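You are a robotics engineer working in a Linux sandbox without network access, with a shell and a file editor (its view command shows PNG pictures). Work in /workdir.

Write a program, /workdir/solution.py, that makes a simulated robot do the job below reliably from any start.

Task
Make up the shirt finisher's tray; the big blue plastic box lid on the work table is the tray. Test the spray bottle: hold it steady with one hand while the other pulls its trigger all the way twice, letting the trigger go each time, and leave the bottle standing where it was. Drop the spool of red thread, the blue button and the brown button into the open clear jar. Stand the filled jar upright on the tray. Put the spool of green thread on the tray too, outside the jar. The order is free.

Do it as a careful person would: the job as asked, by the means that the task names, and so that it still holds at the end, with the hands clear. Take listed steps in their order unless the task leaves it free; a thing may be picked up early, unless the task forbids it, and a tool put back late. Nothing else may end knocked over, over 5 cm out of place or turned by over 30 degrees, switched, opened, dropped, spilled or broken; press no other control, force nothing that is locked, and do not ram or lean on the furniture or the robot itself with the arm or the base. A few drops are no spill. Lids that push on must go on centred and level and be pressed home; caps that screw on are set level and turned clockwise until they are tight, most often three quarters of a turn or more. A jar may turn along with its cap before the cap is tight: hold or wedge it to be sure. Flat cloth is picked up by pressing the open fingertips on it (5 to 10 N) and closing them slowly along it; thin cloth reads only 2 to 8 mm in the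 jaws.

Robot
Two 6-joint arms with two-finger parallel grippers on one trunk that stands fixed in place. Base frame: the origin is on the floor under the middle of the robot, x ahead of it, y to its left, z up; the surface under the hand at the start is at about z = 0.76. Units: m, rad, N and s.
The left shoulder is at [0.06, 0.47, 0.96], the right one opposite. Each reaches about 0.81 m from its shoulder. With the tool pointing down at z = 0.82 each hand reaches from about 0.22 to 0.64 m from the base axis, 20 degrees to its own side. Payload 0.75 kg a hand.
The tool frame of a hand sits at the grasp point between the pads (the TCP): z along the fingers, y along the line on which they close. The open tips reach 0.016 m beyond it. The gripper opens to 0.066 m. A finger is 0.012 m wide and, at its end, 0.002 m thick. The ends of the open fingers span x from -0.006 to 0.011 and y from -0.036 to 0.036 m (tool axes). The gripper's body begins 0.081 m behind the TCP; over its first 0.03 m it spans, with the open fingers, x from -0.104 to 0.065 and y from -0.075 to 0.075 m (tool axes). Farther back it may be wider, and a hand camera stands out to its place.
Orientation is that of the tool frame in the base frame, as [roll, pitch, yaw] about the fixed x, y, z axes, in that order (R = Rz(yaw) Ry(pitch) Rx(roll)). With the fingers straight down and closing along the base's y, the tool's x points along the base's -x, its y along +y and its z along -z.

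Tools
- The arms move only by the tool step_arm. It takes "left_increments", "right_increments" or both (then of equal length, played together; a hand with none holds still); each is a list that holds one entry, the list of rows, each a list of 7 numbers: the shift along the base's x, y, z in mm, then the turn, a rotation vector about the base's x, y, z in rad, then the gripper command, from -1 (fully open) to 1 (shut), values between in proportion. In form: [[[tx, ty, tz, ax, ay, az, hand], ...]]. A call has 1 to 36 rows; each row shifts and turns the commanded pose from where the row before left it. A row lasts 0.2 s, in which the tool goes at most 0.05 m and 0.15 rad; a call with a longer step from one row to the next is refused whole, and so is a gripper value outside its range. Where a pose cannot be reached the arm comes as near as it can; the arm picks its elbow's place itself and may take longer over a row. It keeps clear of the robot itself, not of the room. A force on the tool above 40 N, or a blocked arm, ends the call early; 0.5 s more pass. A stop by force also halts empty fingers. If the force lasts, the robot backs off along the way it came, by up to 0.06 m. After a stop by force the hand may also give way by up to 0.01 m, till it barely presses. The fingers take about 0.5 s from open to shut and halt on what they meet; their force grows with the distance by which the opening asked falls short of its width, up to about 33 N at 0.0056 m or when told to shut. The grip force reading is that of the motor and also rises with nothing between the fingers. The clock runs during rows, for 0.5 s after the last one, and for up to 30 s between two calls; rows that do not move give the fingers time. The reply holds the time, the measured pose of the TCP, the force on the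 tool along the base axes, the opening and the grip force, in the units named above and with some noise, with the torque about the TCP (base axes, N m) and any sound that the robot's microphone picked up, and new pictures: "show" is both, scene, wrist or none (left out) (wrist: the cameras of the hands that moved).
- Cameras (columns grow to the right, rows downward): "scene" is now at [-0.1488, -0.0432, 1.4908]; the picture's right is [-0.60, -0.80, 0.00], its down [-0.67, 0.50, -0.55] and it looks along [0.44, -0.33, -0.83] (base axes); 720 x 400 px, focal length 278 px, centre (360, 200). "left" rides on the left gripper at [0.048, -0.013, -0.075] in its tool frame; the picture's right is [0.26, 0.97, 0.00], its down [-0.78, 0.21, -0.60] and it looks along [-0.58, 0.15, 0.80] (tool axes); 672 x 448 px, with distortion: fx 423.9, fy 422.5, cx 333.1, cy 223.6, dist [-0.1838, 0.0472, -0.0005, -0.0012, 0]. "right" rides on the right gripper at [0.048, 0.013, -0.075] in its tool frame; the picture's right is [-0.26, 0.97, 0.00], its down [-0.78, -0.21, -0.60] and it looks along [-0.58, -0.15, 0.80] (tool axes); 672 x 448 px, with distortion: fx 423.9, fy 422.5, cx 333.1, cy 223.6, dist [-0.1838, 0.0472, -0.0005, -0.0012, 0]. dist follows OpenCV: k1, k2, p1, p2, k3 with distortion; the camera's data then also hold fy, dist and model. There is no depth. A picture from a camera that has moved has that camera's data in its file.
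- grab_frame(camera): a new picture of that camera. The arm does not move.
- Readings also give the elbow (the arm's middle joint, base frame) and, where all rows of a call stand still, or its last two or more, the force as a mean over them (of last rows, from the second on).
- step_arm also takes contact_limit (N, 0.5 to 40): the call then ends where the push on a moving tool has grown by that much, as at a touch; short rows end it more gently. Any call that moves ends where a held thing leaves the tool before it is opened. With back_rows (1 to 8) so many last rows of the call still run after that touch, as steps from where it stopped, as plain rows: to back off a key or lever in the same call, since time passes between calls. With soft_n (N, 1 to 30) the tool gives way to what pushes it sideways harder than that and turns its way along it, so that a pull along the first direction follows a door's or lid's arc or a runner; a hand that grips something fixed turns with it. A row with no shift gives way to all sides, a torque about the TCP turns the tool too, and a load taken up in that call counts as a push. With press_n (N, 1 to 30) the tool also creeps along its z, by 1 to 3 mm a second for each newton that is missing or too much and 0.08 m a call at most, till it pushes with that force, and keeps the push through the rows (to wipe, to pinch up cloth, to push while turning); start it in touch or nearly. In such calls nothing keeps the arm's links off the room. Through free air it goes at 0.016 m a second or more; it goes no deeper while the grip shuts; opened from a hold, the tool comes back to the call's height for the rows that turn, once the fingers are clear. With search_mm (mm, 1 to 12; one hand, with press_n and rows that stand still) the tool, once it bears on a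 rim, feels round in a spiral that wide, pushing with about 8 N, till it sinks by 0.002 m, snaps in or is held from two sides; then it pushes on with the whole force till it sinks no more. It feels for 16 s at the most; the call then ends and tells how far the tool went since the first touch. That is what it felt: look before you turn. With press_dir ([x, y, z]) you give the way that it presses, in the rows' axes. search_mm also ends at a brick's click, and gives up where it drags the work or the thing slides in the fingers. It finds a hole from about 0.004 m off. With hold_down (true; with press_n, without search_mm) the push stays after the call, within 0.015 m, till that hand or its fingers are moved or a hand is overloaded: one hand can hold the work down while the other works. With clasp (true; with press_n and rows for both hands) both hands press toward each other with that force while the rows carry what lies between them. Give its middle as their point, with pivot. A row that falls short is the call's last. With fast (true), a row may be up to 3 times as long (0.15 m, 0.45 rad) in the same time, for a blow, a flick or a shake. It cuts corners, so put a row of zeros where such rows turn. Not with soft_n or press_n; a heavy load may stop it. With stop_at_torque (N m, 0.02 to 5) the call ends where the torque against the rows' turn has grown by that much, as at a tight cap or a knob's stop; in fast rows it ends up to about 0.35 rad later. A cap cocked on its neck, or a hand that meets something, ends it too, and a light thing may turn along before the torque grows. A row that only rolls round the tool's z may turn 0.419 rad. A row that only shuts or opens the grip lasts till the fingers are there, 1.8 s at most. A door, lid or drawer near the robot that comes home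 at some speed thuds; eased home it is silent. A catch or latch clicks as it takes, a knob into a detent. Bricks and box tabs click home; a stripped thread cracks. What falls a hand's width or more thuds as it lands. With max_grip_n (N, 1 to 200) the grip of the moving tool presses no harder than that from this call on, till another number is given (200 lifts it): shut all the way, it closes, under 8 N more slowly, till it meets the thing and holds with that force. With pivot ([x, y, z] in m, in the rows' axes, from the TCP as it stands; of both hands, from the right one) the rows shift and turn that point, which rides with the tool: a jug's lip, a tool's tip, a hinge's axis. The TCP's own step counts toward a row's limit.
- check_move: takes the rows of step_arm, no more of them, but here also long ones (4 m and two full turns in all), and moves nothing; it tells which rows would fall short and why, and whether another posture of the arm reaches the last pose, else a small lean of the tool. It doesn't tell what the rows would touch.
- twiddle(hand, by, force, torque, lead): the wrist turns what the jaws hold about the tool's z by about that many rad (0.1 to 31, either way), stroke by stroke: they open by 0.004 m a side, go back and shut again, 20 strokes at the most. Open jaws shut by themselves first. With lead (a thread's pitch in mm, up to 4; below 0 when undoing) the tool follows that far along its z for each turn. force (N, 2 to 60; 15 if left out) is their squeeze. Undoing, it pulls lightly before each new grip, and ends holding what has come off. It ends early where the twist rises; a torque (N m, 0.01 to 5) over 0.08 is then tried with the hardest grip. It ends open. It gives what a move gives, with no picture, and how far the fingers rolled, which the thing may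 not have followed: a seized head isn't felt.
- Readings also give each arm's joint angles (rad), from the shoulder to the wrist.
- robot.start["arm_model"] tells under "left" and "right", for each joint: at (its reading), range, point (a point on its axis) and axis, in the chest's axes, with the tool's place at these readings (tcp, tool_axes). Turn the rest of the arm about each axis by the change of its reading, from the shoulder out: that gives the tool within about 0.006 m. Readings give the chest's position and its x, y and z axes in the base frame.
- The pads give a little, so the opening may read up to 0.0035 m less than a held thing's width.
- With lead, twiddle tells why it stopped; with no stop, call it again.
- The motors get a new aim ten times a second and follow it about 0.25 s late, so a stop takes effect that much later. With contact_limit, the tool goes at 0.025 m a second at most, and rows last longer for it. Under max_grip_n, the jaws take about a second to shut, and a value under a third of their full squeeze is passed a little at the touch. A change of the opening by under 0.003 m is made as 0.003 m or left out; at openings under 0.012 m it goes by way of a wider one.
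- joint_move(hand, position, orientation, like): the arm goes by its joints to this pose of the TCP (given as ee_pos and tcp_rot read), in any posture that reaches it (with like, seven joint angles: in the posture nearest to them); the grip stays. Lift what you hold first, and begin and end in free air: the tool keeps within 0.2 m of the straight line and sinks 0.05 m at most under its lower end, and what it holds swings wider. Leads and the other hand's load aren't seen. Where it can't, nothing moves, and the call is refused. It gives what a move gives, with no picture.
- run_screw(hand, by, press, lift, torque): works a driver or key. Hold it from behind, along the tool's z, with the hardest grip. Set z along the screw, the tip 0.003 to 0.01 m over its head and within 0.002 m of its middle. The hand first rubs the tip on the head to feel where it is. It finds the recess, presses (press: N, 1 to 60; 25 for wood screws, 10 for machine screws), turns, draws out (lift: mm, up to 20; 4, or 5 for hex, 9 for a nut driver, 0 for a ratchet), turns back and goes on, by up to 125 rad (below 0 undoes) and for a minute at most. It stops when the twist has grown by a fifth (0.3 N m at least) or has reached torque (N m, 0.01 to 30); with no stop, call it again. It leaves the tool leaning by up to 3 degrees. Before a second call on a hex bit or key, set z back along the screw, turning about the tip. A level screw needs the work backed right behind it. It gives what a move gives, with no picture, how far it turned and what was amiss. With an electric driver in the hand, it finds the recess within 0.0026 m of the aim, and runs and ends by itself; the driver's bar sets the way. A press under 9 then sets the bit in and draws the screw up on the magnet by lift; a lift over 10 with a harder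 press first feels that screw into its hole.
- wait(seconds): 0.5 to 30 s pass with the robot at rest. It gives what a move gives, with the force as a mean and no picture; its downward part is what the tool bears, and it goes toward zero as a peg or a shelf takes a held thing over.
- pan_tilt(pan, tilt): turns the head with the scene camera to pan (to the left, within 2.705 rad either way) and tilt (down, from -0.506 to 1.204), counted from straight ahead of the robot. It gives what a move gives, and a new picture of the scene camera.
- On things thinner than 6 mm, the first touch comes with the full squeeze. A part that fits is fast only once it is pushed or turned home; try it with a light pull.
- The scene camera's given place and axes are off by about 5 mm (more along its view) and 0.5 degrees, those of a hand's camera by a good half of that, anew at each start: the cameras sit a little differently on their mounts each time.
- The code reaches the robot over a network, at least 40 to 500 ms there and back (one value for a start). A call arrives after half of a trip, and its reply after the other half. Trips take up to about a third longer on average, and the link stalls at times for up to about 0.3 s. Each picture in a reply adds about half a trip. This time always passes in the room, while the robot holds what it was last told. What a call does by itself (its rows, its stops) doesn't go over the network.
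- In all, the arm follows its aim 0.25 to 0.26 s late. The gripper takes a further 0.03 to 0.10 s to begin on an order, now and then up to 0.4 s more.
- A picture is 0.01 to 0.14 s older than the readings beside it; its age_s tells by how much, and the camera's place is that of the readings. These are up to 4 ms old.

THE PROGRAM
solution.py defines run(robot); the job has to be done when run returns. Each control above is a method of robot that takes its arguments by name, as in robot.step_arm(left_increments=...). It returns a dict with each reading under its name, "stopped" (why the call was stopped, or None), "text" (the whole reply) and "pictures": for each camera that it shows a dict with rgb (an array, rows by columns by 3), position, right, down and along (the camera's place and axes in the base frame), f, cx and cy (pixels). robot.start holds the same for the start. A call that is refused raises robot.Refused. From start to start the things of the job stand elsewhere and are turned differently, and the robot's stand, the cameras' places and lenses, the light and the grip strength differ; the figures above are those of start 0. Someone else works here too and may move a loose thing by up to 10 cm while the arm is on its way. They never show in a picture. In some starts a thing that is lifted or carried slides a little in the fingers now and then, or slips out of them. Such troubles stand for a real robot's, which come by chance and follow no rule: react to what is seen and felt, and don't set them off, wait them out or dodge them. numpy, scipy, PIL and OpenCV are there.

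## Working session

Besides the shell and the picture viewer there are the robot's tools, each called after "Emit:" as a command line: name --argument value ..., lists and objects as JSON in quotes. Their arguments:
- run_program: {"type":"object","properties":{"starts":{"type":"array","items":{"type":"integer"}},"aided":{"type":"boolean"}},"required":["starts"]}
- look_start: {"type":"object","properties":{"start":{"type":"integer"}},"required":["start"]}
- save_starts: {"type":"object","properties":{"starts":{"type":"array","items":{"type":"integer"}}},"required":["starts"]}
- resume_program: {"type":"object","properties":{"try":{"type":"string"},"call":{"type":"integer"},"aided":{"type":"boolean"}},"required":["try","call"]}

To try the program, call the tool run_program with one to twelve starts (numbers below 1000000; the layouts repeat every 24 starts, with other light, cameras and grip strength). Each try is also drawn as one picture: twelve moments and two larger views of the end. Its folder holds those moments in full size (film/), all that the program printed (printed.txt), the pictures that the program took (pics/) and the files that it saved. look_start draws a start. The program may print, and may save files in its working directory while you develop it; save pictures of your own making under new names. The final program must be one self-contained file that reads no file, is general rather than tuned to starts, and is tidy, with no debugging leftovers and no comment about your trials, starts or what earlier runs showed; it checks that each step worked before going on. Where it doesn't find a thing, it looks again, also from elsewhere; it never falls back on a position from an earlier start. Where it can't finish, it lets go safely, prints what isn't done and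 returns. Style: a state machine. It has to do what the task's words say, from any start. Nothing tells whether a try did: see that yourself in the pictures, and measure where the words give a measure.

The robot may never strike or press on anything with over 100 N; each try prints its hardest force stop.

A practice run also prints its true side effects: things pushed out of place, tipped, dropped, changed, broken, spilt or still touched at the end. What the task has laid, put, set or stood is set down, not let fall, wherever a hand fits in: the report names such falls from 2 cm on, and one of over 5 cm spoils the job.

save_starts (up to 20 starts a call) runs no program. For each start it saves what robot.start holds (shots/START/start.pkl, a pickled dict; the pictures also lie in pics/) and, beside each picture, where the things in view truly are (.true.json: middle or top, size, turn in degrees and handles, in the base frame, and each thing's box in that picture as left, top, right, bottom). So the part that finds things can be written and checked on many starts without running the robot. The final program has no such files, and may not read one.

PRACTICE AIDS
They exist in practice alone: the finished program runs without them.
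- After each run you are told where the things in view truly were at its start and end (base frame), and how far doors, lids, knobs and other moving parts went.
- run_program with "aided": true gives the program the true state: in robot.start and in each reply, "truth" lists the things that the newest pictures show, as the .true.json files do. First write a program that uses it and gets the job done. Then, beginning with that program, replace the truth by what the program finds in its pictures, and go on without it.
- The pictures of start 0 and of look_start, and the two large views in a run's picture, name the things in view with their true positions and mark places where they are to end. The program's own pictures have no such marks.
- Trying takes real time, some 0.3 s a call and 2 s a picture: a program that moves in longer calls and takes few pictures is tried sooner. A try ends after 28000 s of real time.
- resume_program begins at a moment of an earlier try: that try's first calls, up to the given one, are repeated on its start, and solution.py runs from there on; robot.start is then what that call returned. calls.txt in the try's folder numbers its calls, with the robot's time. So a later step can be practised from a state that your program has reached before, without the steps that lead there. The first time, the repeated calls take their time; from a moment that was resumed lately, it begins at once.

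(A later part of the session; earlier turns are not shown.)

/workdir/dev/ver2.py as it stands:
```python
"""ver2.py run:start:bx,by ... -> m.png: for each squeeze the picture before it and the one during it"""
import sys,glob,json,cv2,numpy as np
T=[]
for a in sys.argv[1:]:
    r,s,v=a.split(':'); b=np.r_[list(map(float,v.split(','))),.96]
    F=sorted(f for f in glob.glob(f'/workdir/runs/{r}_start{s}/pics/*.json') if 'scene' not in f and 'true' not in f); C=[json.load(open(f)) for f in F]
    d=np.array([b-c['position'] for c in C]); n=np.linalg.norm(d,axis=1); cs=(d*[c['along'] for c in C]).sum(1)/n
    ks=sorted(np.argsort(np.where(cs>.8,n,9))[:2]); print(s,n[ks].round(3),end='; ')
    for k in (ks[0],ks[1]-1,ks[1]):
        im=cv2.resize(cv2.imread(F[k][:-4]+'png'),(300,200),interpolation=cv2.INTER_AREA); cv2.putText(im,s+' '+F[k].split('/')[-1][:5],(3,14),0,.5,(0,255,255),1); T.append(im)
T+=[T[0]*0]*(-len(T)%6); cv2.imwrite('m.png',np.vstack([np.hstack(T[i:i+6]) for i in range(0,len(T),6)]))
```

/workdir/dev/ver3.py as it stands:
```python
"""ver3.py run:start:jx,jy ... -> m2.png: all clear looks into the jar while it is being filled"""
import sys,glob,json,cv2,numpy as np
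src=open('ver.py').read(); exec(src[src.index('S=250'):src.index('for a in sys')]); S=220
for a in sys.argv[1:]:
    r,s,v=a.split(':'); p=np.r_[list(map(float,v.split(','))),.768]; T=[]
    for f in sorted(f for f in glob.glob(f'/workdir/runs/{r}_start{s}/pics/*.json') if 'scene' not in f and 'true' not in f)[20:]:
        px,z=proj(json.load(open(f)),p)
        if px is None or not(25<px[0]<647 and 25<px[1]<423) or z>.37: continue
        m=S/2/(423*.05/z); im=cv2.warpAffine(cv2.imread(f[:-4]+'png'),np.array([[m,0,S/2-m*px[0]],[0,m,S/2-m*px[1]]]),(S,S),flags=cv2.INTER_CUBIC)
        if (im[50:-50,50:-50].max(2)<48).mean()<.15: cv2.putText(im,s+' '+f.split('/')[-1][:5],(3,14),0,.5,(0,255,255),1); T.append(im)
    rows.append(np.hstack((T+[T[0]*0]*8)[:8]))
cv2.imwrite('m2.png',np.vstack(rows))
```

View /workdir/dev/m.png

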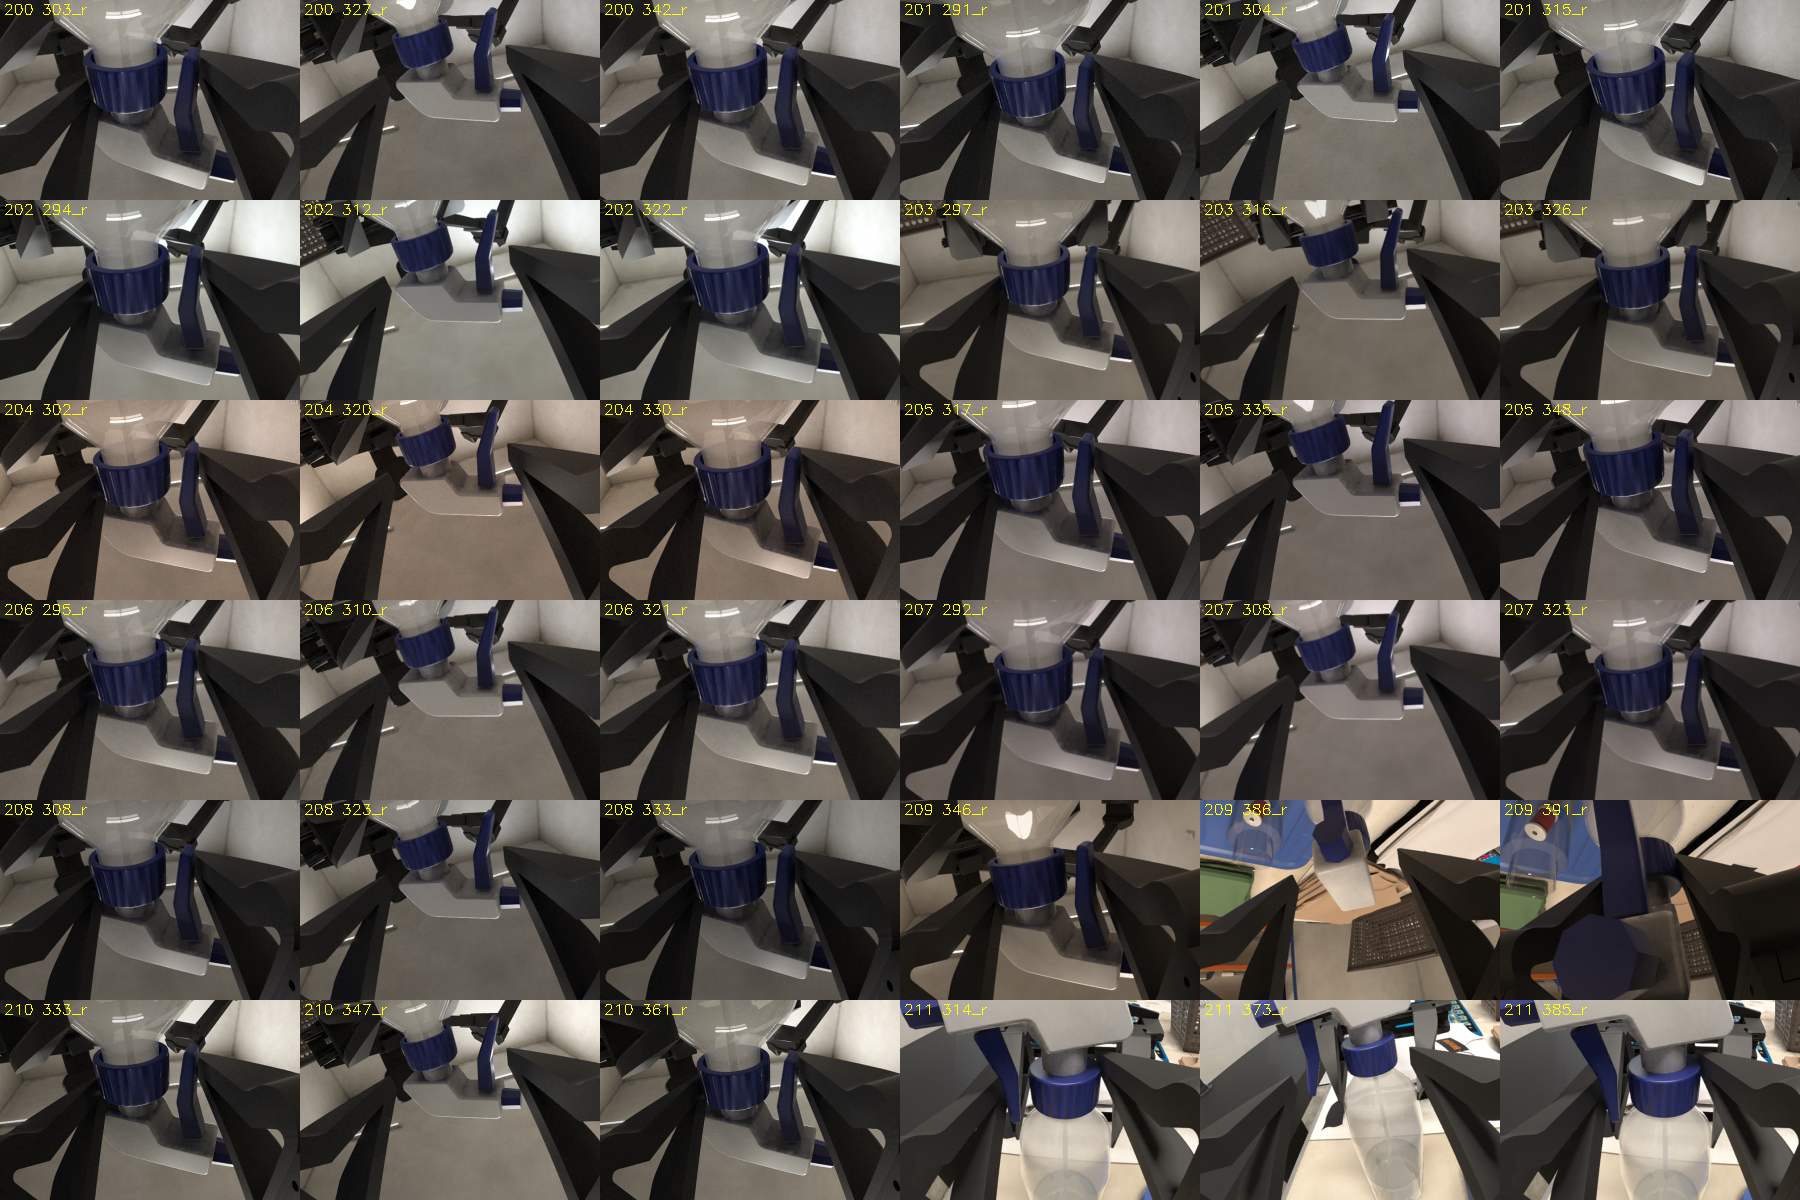

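View /workdir/dev/m2.png

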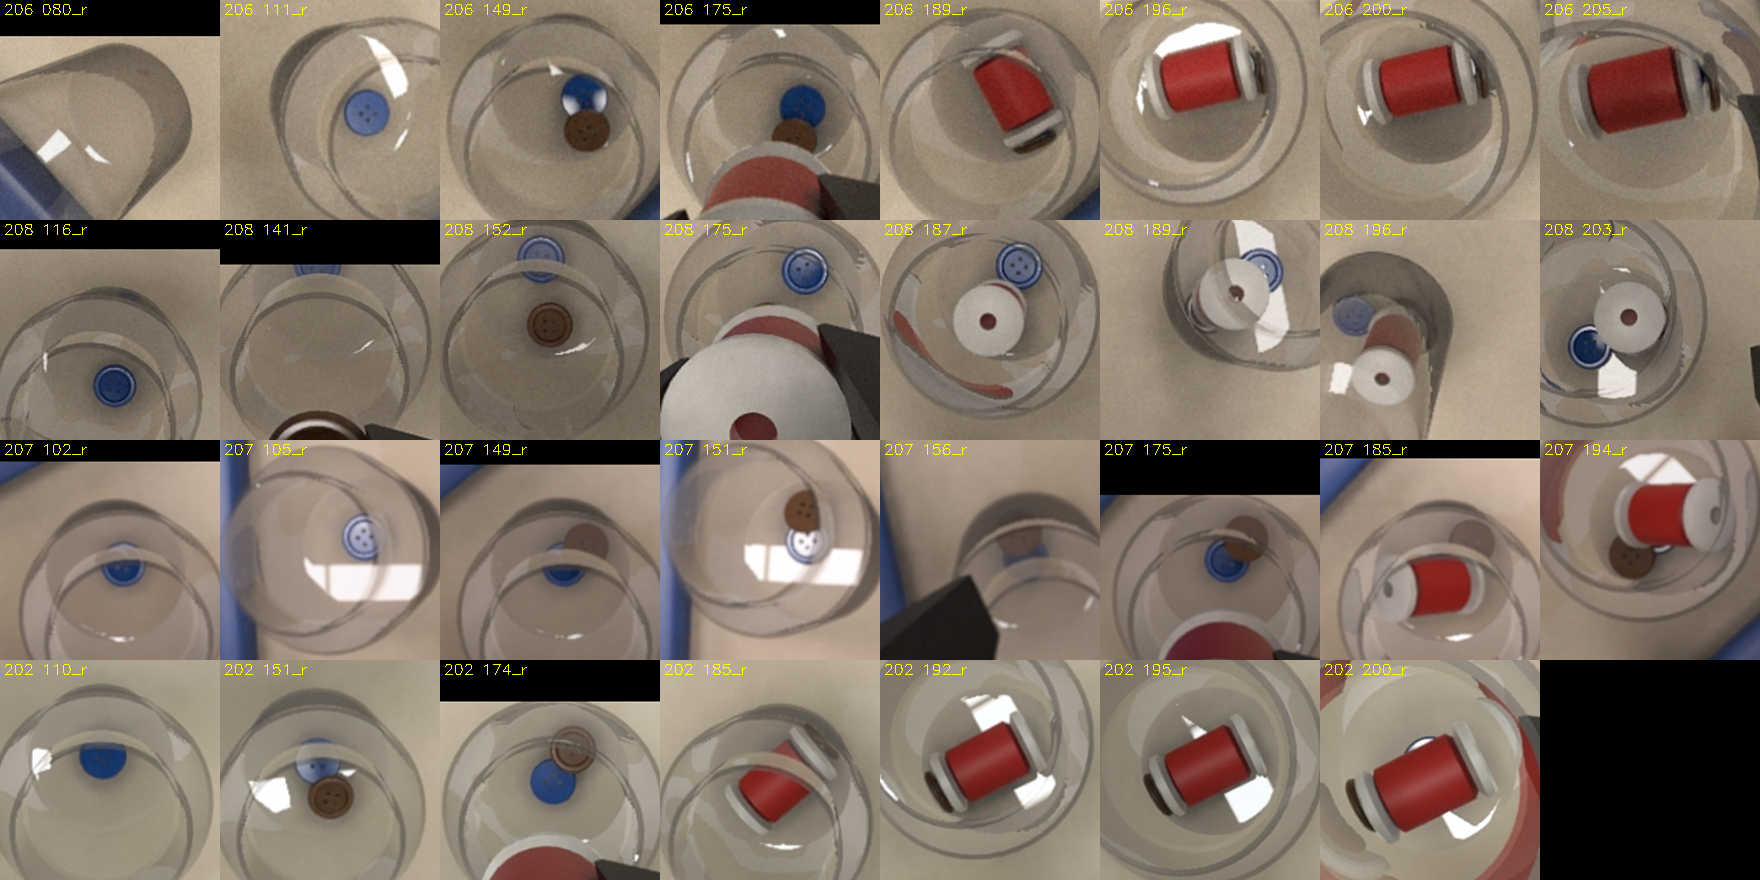

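```bash
cd /workdir/dev; cat > ver4.py <<'E'
import sys,glob,cv2,numpy as np
T=[]
for a in sys.argv[1:]:
    r,s,lo,hi=a.split(':')
    for f in sorted(glob.glob(f'/workdir/runs/{r}_start{s}/pics/*.png')):
        n=f.split('/')[-1]
        if int(lo)<=int(n[:3])<=int(hi):
            im=cv2.resize(cv2.imread(f),(270,180),interpolation=cv2.INTER_AREA); cv2.putText(im,s+' '+n[:5],(3,14),0,.5,(0,255,255),1); T.append(im)
T+=[T[0]*0]*(-len(T)%6); cv2.imwrite('m.png',np.vstack([np.hstack(T[i:i+6]) for i in range(0,len(T),6)]))
E
python3 ver4.py 028:209:300:420 028:211:315:375 028:208:228:256 028:210:248:280; grep -v "step_arm$\|grab_frame$\|joint_move$" ../runs/028_start2{08,10,11}/calls.txt | cut -c1-220
```

```text
(no output)
```

View /workdir/dev/m.png

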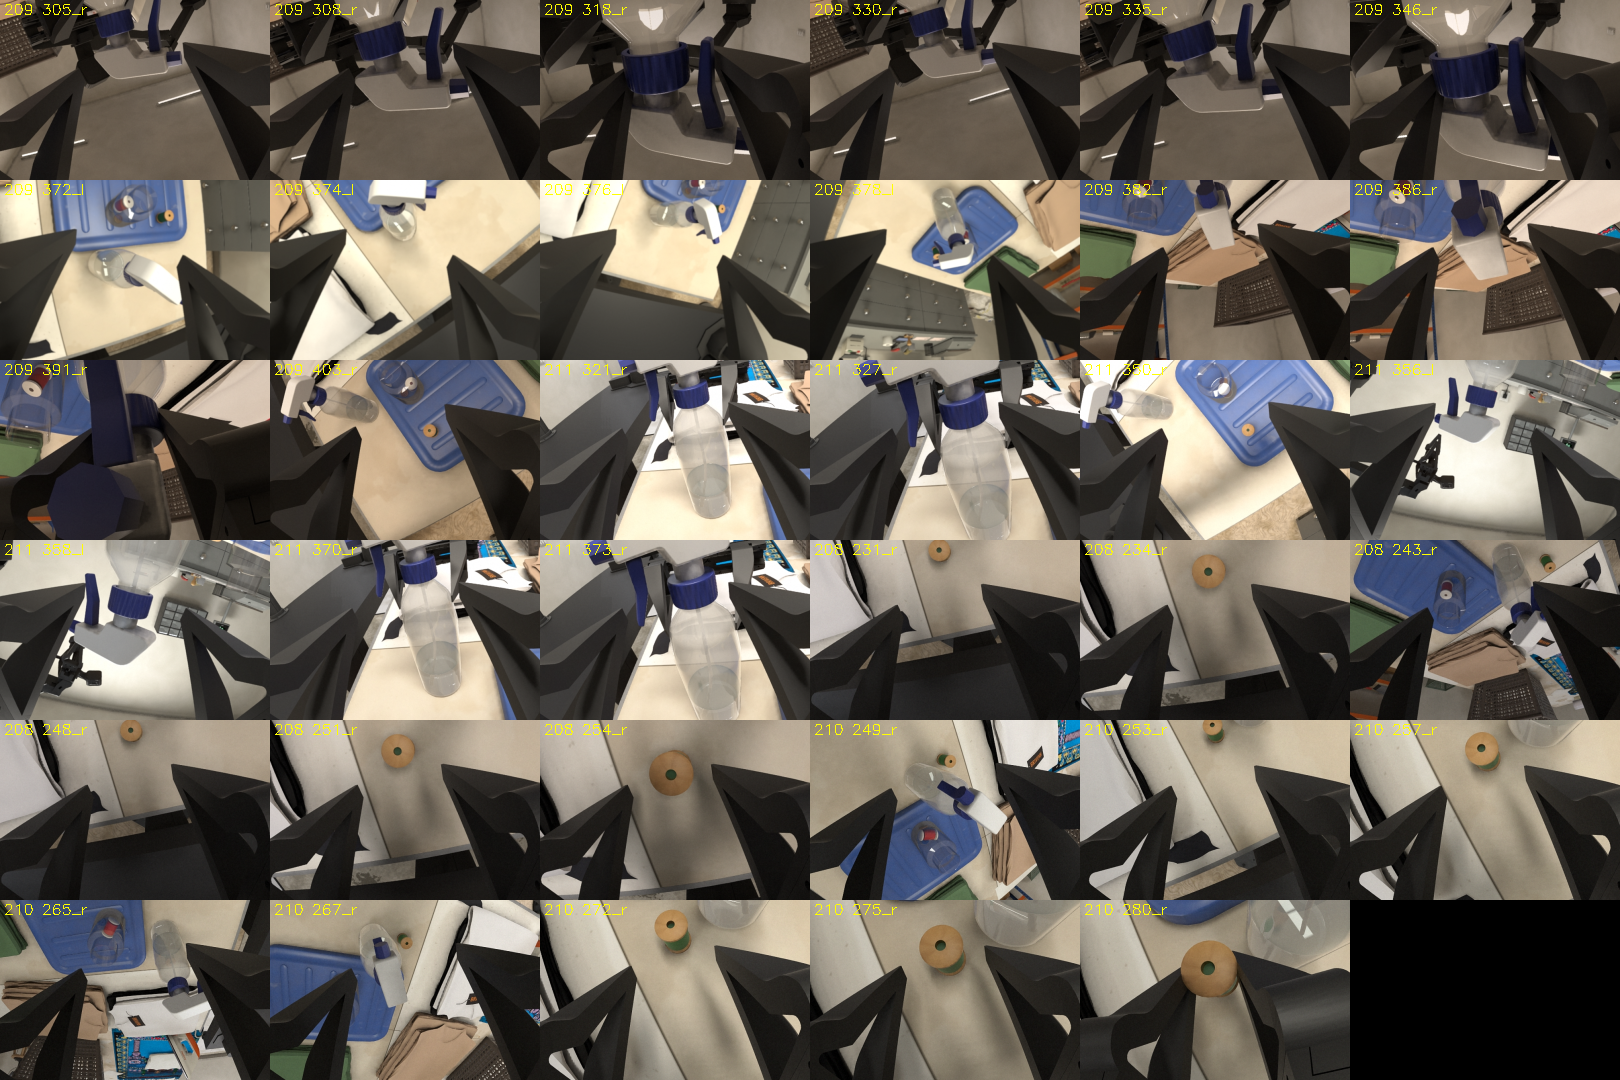

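Emit:
run_program --starts '[212,213,214,215,216,217]'

```text
start 212: the program ran to its end; ended at 772 s after 325 calls; force stops 0; side effects: none; picture: runs/029_start212/film.png
truly, at the start (base frame, m): spray bottle middle [0.41, -0.06, 0.86], turned -180.0 degrees; spray trigger middle [0.375, -0.079, 0.967], turned to -0.0 degrees (shut 0.0, open 20.0); thread spool middle [0.305, -0.082, 0.781], turned -179.0 degrees; pin jar middle [0.394, -0.261, 0.826], turned 140.0 degrees; button middle [0.254, -0.057, 0.762], turned -40.0 degrees; button middle [0.267, -0.278, 0.762], turned 49.0 degrees; box lid middle [0.6, -0.14, 0.772], turned -90.0 degrees; thread spool middle [0.28, 0.032, 0.781], turned -166.0 degrees; spray head middle [0.398, -0.064, 0.892], turned 180.0 degrees; iron heat dial middle [0.307, 0.507, 0.853], turned to 0.0 degrees (shut 0.0, open 270.0); iron middle [0.3, 0.505, 0.867], turned -166.0 degrees; folded white shirt middle [0.417, 0.29, 0.795], its own corners (two of the hem, then the upper outer ends) [[0.584, 0.317, 0.792], [0.581, 0.262, 0.793], [0.52, 0.307, 0.791], [0.516, 0.264, 0.796]], the middle of its top edge [0.606, 0.287, 0.789], 26% lying open; stiff black shirt middle [0.458, 0.31, 0.779], turned -87.0 degrees; hang tag middle [0.516, 0.304, 0.803], its own corners [[0.55, 0.269, 0.8], [0.528, 0.351, 0.8], [0.483, 0.339, 0.803], [0.505, 0.257, 0.803]], 100% lying open
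truly, at the end (base frame, m): spray bottle middle [0.413, -0.056, 0.86], turned -175.0 degrees; spray trigger middle [0.379, -0.078, 0.967], turned to -0.0 degrees (shut 0.0, open 20.0); thread spool middle [0.54, -0.102, 0.799], turned 38.0 degrees; pin jar middle [0.534, -0.108, 0.845], turned 34.0 degrees; button middle [0.53, -0.117, 0.785], turned -126.0 degrees; box lid middle [0.6, -0.14, 0.772], turned -90.0 degrees; thread spool middle [0.524, -0.226, 0.801], turned 134.0 degrees; iron heat dial middle [0.307, 0.507, 0.853], turned to 0.0 degrees (shut 0.0, open 270.0); iron middle [0.3, 0.505, 0.867], turned -166.0 degrees; folded white shirt middle [0.417, 0.29, 0.795], its own corners (two of the hem, then the upper outer ends) [[0.584, 0.317, 0.792], [0.581, 0.262, 0.793], [0.52, 0.307, 0.791], [0.516, 0.264, 0.796]], the middle of its top edge [0.606, 0.287, 0.789], 26% lying open; stiff black shirt middle [0.458, 0.31, 0.779], turned -87.0 degrees; hang tag middle [0.516, 0.304, 0.803], its own corners [[0.55, 0.269, 0.8], [0.528, 0.351, 0.8], [0.483, 0.339, 0.803], [0.505, 0.257, 0.803]], 100% lying open
truly, parts that move: spray trigger turns from 0 (shut) to 20 (open) degrees: -0 at the start, -0 to 20 on the way, -0 at the end; iron heat dial turns from 0 (shut) to 270 (open) degrees: 0 at the start, 0 to 0 on the way, 0 at the end
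green spool: it is no longer where it was
The job is done.

start 213: the program ran to its end; ended at 689 s after 336 calls; force stops 0; side effects: none; picture: runs/029_start213/film.png
truly, at the start (base frame, m): spray bottle middle [0.41, -0.06, 0.86], turned 180.0 degrees; spray trigger middle [0.375, -0.079, 0.967], turned to -0.0 degrees (shut 0.0, open 20.0); thread spool middle [0.282, -0.077, 0.781], turned -179.0 degrees; pin jar middle [0.388, -0.17, 0.826], turned -66.0 degrees; button middle [0.29, -0.255, 0.762], turned 159.0 degrees; button middle [0.318, -0.372, 0.762], turned 43.0 degrees; box lid middle [0.6, -0.14, 0.772], turned -90.0 degrees; thread spool middle [0.38, 0.025, 0.781], turned 66.0 degrees; spray head middle [0.398, -0.064, 0.892], turned 180.0 degrees; cloth offcut middle [0.249, 0.147, 0.761], its own corners [[0.234, 0.176, 0.76], [0.227, 0.093, 0.76], [0.269, 0.107, 0.761], [0.264, 0.207, 0.761]], 100% lying open; folded white shirt middle [0.417, 0.289, 0.795], its own corners (two of the hem, then the upper outer ends) [[0.585, 0.317, 0.792], [0.581, 0.262, 0.793], [0.52, 0.307, 0.791], [0.516, 0.264, 0.796]], the middle of its top edge [0.607, 0.287, 0.789], 26% lying open; stiff black shirt middle [0.445, 0.278, 0.766], turned -89.0 degrees; tag string middle [0.541, 0.247, 0.802]; stiff black shirt middle [0.458, 0.31, 0.779], turned -87.0 degrees; hang tag middle [0.516, 0.304, 0.803], its own corners [[0.55, 0.269, 0.8], [0.528, 0.351, 0.8], [0.483, 0.339, 0.803], [0.505, 0.257, 0.803]], 100% lying open
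truly, at the end (base frame, m): spray bottle middle [0.415, -0.061, 0.86], turned -176.0 degrees; spray trigger middle [0.382, -0.083, 0.967], turned to -0.0 degrees (shut 0.0, open 20.0); pin jar middle [0.538, -0.11, 0.845], turned -142.0 degrees; box lid middle [0.6, -0.14, 0.772], turned -90.0 degrees; thread spool middle [0.526, -0.228, 0.801], turned 50.0 degrees; iron heat dial middle [0.307, 0.507, 0.853], turned to 0.0 degrees (shut 0.0, open 270.0); iron middle [0.3, 0.505, 0.867], turned -166.0 degrees; folded white shirt middle [0.417, 0.289, 0.795], its own corners (two of the hem, then the upper outer ends) [[0.585, 0.317, 0.792], [0.581, 0.262, 0.793], [0.52, 0.307, 0.791], [0.516, 0.264, 0.796]], the middle of its top edge [0.607, 0.287, 0.789], 26% lying open; stiff black shirt middle [0.458, 0.31, 0.779], turned -87.0 degrees; hang tag middle [0.516, 0.304, 0.803], its own corners [[0.55, 0.269, 0.8], [0.528, 0.351, 0.8], [0.483, 0.339, 0.803], [0.505, 0.257, 0.803]], 100% lying open
truly, parts that move: spray trigger turns from 0 (shut) to 20 (open) degrees: -0 at the start, -0 to 20 on the way, -0 at the end; iron heat dial turns from 0 (shut) to 270 (open) degrees: 0 at the start, 0 to 0 on the way, 0 at the end
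blue button: it is no longer where it was
The job is done.

start 214: the program ran to its end; ended at 751 s after 335 calls; force stops 0; side effects: none; picture: runs/029_start214/film.png
truly, at the start (base frame, m): spray bottle middle [0.41, -0.11, 0.86], turned -180.0 degrees; spray trigger middle [0.375, -0.129, 0.967], turned to -0.0 degrees (shut 0.0, open 20.0); thread spool middle [0.288, -0.13, 0.781], turned 54.0 degrees; pin jar middle [0.358, -0.253, 0.826], turned 175.0 degrees; button middle [0.274, -0.304, 0.762], turned 13.0 degrees; button middle [0.41, -0.357, 0.762], turned 96.0 degrees; box lid middle [0.6, -0.19, 0.772], turned -90.0 degrees; thread spool middle [0.26, -0.068, 0.781], turned -35.0 degrees; iron middle [0.3, 0.455, 0.867], turned -166.0 degrees; spray head middle [0.398, -0.114, 0.892], turned 180.0 degrees; folded white shirt middle [0.417, 0.24, 0.795], its own corners (two of the hem, then the upper outer ends) [[0.584, 0.267, 0.792], [0.581, 0.212, 0.793], [0.52, 0.257, 0.791], [0.516, 0.214, 0.796]], the middle of its top edge [0.606, 0.237, 0.789], 26% lying open; hang tag middle [0.516, 0.254, 0.803], its own corners [[0.55, 0.219, 0.8], [0.528, 0.301, 0.8], [0.483, 0.289, 0.803], [0.505, 0.207, 0.803]], 100% lying open; stiff black shirt middle [0.458, 0.26, 0.779], turned -87.0 degrees; stiff black shirt middle [0.445, 0.228, 0.766], turned -89.0 degrees
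truly, at the end (base frame, m): spray bottle middle [0.414, -0.108, 0.86], turned -178.0 degrees; spray trigger middle [0.379, -0.127, 0.967], turned to -0.0 degrees (shut 0.0, open 20.0); thread spool middle [0.549, -0.154, 0.806], turned -16.0 degrees; pin jar middle [0.541, -0.156, 0.845], turned 66.0 degrees; button middle [0.545, -0.164, 0.785], turned -80.0 degrees; box lid middle [0.602, -0.189, 0.772], turned -90.0 degrees; thread spool middle [0.526, -0.274, 0.801], turned -63.0 degrees; iron middle [0.3, 0.455, 0.867], turned -166.0 degrees; spray head middle [0.402, -0.112, 0.892], turned -178.0 degrees; folded white shirt middle [0.417, 0.24, 0.795], its own corners (two of the hem, then the upper outer ends) [[0.584, 0.267, 0.792], [0.581, 0.212, 0.793], [0.52, 0.257, 0.791], [0.516, 0.214, 0.796]], the middle of its top edge [0.606, 0.237, 0.789], 26% lying open
truly, parts that move: spray trigger turns from 0 (shut) to 20 (open) degrees: -0 at the start, -0 to 20 on the way, -0 at the end; iron heat dial turns from 0 (shut) to 270 (open) degrees: 0 at the start, 0 to 0 on the way, 0 at the end
brown button: it is no longer where it was
The job is done.

start 215: the program ran to its end; ended at 709 s after 322 calls; force stops 0; side effects: none; picture: runs/029_start215/film.png
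truly, at the start (base frame, m): spray bottle middle [0.41, -0.11, 0.86], turned 180.0 degrees; spray trigger middle [0.375, -0.129, 0.967], turned to -0.0 degrees (shut 0.0, open 20.0); thread spool middle [0.259, -0.024, 0.781], turned -145.0 degrees; pin jar middle [0.377, -0.282, 0.826], turned -90.0 degrees; button middle [0.298, -0.177, 0.762], turned 120.0 degrees; button middle [0.298, -0.375, 0.762], turned 83.0 degrees; box lid middle [0.6, -0.19, 0.772], turned -90.0 degrees; thread spool middle [0.311, -0.079, 0.781], turned 102.0 degrees; spray head middle [0.398, -0.114, 0.892], turned 180.0 degrees; iron heat dial middle [0.307, 0.457, 0.853], turned to 0.0 degrees (shut 0.0, open 270.0); iron middle [0.3, 0.455, 0.867], turned -166.0 degrees; folded white shirt middle [0.417, 0.239, 0.795], its own corners (two of the hem, then the upper outer ends) [[0.585, 0.267, 0.792], [0.581, 0.212, 0.793], [0.52, 0.257, 0.791], [0.516, 0.214, 0.796]], the middle of its top edge [0.607, 0.237, 0.789], 26% lying open; hang tag middle [0.516, 0.254, 0.803], its own corners [[0.55, 0.219, 0.8], [0.528, 0.301, 0.8], [0.483, 0.289, 0.803], [0.505, 0.207, 0.803]], 100% lying open; stiff black shirt middle [0.458, 0.26, 0.779], turned -87.0 degrees; tag string middle [0.541, 0.197, 0.802]
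truly, at the end (base frame, m): spray bottle middle [0.419, -0.107, 0.86], turned 180.0 degrees; spray trigger middle [0.383, -0.126, 0.967], turned to -0.0 degrees (shut 0.0, open 20.0); thread spool middle [0.533, -0.159, 0.797], turned 53.0 degrees; pin jar middle [0.539, -0.16, 0.845], turned 148.0 degrees; button middle [0.523, -0.168, 0.785], turned -58.0 degrees; box lid middle [0.6, -0.19, 0.772], turned -90.0 degrees; thread spool middle [0.526, -0.282, 0.801], turned 132.0 degrees; iron heat dial middle [0.307, 0.457, 0.853], turned to 0.0 degrees (shut 0.0, open 270.0); iron middle [0.3, 0.455, 0.867], turned -166.0 degrees; spray head middle [0.407, -0.111, 0.892], turned 180.0 degrees; folded white shirt middle [0.417, 0.239, 0.795], its own corners (two of the hem, then the upper outer ends) [[0.585, 0.267, 0.792], [0.581, 0.212, 0.793], [0.52, 0.257, 0.791], [0.516, 0.214, 0.796]], the middle of its top edge [0.607, 0.237, 0.789], 26% lying open
truly, parts that move: spray trigger turns from 0 (shut) to 20 (open) degrees: -0 at the start, -0 to 20 on the way, -0 at the end; iron heat dial turns from 0 (shut) to 270 (open) degrees: 0 at the start, 0 to 0 on the way, 0 at the end
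The job is done.

start 216: the program ran to its end; ended at 625 s after 305 calls; force stops 0; side effects: none; picture: runs/029_start216/film.png
truly, at the start (base frame, m): spray bottle middle [0.41, -0.11, 0.86], turned -180.0 degrees; spray trigger middle [0.375, -0.129, 0.967], turned to -0.0 degrees (shut 0.0, open 20.0); thread spool middle [0.31, -0.149, 0.781], turned -165.0 degrees; pin jar middle [0.337, -0.226, 0.826], turned -86.0 degrees; button middle [0.262, -0.234, 0.762], turned -87.0 degrees; button middle [0.365, -0.313, 0.762], turned -10.0 degrees; box lid middle [0.6, -0.19, 0.772], turned -90.0 degrees; thread spool middle [0.341, -0.027, 0.781], turned 89.0 degrees; iron heat dial middle [0.307, 0.457, 0.853], turned to 0.0 degrees (shut 0.0, open 270.0); iron middle [0.3, 0.455, 0.867], turned -166.0 degrees; spray head middle [0.398, -0.114, 0.892], turned 180.0 degrees; folded white shirt middle [0.417, 0.24, 0.795], its own corners (two of the hem, then the upper outer ends) [[0.584, 0.267, 0.792], [0.581, 0.212, 0.793], [0.52, 0.257, 0.791], [0.516, 0.214, 0.796]], the middle of its top edge [0.606, 0.237, 0.789], 26% lying open; hang tag middle [0.516, 0.254, 0.803], its own corners [[0.55, 0.219, 0.8], [0.528, 0.301, 0.8], [0.483, 0.289, 0.803], [0.505, 0.207, 0.803]], 100% lying open; stiff black shirt middle [0.458, 0.26, 0.779], turned -87.0 degrees; tag string middle [0.541, 0.197, 0.802]
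truly, at the end (base frame, m): spray bottle middle [0.414, -0.108, 0.86], turned -180.0 degrees; spray trigger middle [0.379, -0.127, 0.967], turned to -0.0 degrees (shut 0.0, open 20.0); thread spool middle [0.542, -0.222, 0.799], turned -58.0 degrees; pin jar middle [0.537, -0.219, 0.845], turned -76.0 degrees; button middle [0.552, -0.217, 0.785], turned -41.0 degrees; button middle [0.548, -0.236, 0.787], turned -76.0 degrees; box lid middle [0.6, -0.19, 0.772], turned -90.0 degrees; thread spool middle [0.633, -0.277, 0.801], turned 151.0 degrees; iron heat dial middle [0.307, 0.457, 0.853], turned to 0.0 degrees (shut 0.0, open 270.0); iron middle [0.3, 0.455, 0.867], turned -166.0 degrees; spray head middle [0.403, -0.112, 0.892], turned -179.0 degrees; folded white shirt middle [0.417, 0.24, 0.795], its own corners (two of the hem, then the upper outer ends) [[0.584, 0.267, 0.792], [0.581, 0.212, 0.793], [0.52, 0.257, 0.791], [0.516, 0.214, 0.796]], the middle of its top edge [0.606, 0.237, 0.789], 26% lying open
truly, parts that move: spray trigger turns from 0 (shut) to 20 (open) degrees: -0 at the start, -0 to 20 on the way, -0 at the end; iron heat dial turns from 0 (shut) to 270 (open) degrees: 0 at the start, 0 to 0 on the way, 0 at the end
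The job is done.

start 217: the program ran to its end; ended at 676 s after 306 calls; force stops 0; side effects: none; picture: runs/029_start217/film.png
truly, at the start (base frame, m): spray bottle middle [0.41, -0.06, 0.86], turned -180.0 degrees; spray trigger middle [0.375, -0.079, 0.967], turned to -0.0 degrees (shut 0.0, open 20.0); thread spool middle [0.331, -0.127, 0.781], turned -160.0 degrees; pin jar middle [0.391, -0.243, 0.826], turned 29.0 degrees; button middle [0.271, -0.224, 0.762], turned 6.0 degrees; button middle [0.406, -0.345, 0.762], turned 116.0 degrees; box lid middle [0.6, -0.14, 0.772], turned -90.0 degrees; thread spool middle [0.245, -0.118, 0.781], turned -66.0 degrees; spray head middle [0.398, -0.064, 0.892], turned 180.0 degrees; cloth offcut middle [0.249, 0.147, 0.761], its own corners [[0.234, 0.176, 0.76], [0.227, 0.093, 0.76], [0.269, 0.107, 0.761], [0.264, 0.207, 0.761]], 100% lying open; folded white shirt middle [0.417, 0.29, 0.795], its own corners (two of the hem, then the upper outer ends) [[0.584, 0.317, 0.792], [0.581, 0.262, 0.793], [0.52, 0.307, 0.791], [0.516, 0.264, 0.796]], the middle of its top edge [0.606, 0.287, 0.789], 26% lying open; stiff black shirt middle [0.445, 0.278, 0.766], turned -89.0 degrees; tag string middle [0.541, 0.247, 0.802]; stiff black shirt middle [0.458, 0.31, 0.779], turned -87.0 degrees
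truly, at the end (base frame, m): spray bottle middle [0.413, -0.06, 0.86], turned -179.0 degrees; spray trigger middle [0.378, -0.08, 0.967], turned to -0.0 degrees (shut 0.0, open 20.0); thread spool middle [0.523, -0.1, 0.805], turned 57.0 degrees; pin jar middle [0.537, -0.109, 0.845], turned 30.0 degrees; button middle [0.55, -0.094, 0.785], turned 23.0 degrees; button middle [0.544, -0.115, 0.785], turned 136.0 degrees; box lid middle [0.6, -0.14, 0.772], turned -90.0 degrees; thread spool middle [0.524, -0.226, 0.801], turned -126.0 degrees; iron heat dial middle [0.307, 0.507, 0.853], turned to 0.0 degrees (shut 0.0, open 270.0); iron middle [0.3, 0.505, 0.867], turned -166.0 degrees; folded white shirt middle [0.417, 0.29, 0.795], its own corners (two of the hem, then the upper outer ends) [[0.584, 0.317, 0.792], [0.581, 0.262, 0.793], [0.52, 0.307, 0.791], [0.516, 0.264, 0.796]], the middle of its top edge [0.606, 0.287, 0.789], 26% lying open; stiff black shirt middle [0.458, 0.31, 0.779], turned -87.0 degrees; hang tag middle [0.516, 0.304, 0.803], its own corners [[0.55, 0.269, 0.8], [0.528, 0.351, 0.8], [0.483, 0.339, 0.803], [0.505, 0.257, 0.803]], 100% lying open
truly, parts that move: spray trigger turns from 0 (shut) to 20 (open) degrees: -0 at the start, -0 to 20 on the way, -0 at the end; iron heat dial turns from 0 (shut) to 270 (open) degrees: 0 at the start, 0 to 0 on the way, 0 at the end
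The job is done.
```

```bash
cd /workdir/dev; sed -i 's/S=220/S=170/' ver3.py; python3 ver3.py 029:212:.394,-.261 029:213:.388,-.17 029:214:.358,-.253 029:215:.377,-.282; python3 ver2.py 029:212:.41,-.06 029:213:.41,-.06 029:214:.41,-.11 029:215:.41,-.11 029:216:.41,-.11 029:217:.41,-.06; python3 - <<'E'
import cv2,numpy as np,glob
a=cv2.imread('m2.png'); b=cv2.imread('m.png'); b=cv2.resize(b,(a.shape[1],b.shape[0]*a.shape[1]//b.shape[1]),interpolation=cv2.INTER_AREA)
F=sorted(glob.glob('../runs/029_start213/pics/*.png')); c=np.hstack([cv2.imread(F[-1]),cv2.imread(F[-10]),np.zeros((448,16,3),np.uint8)])[:300]
cv2.imwrite('m.png',np.vstack([a,b,c]))
E
```

```text
212 [0.096 0.099]; 213 [0.095 0.095]; 214 [0.103 0.102]; 215 [0.1 0.1]; 216 [0.096 0.096]; 217 [0.097 0.099]; 
```

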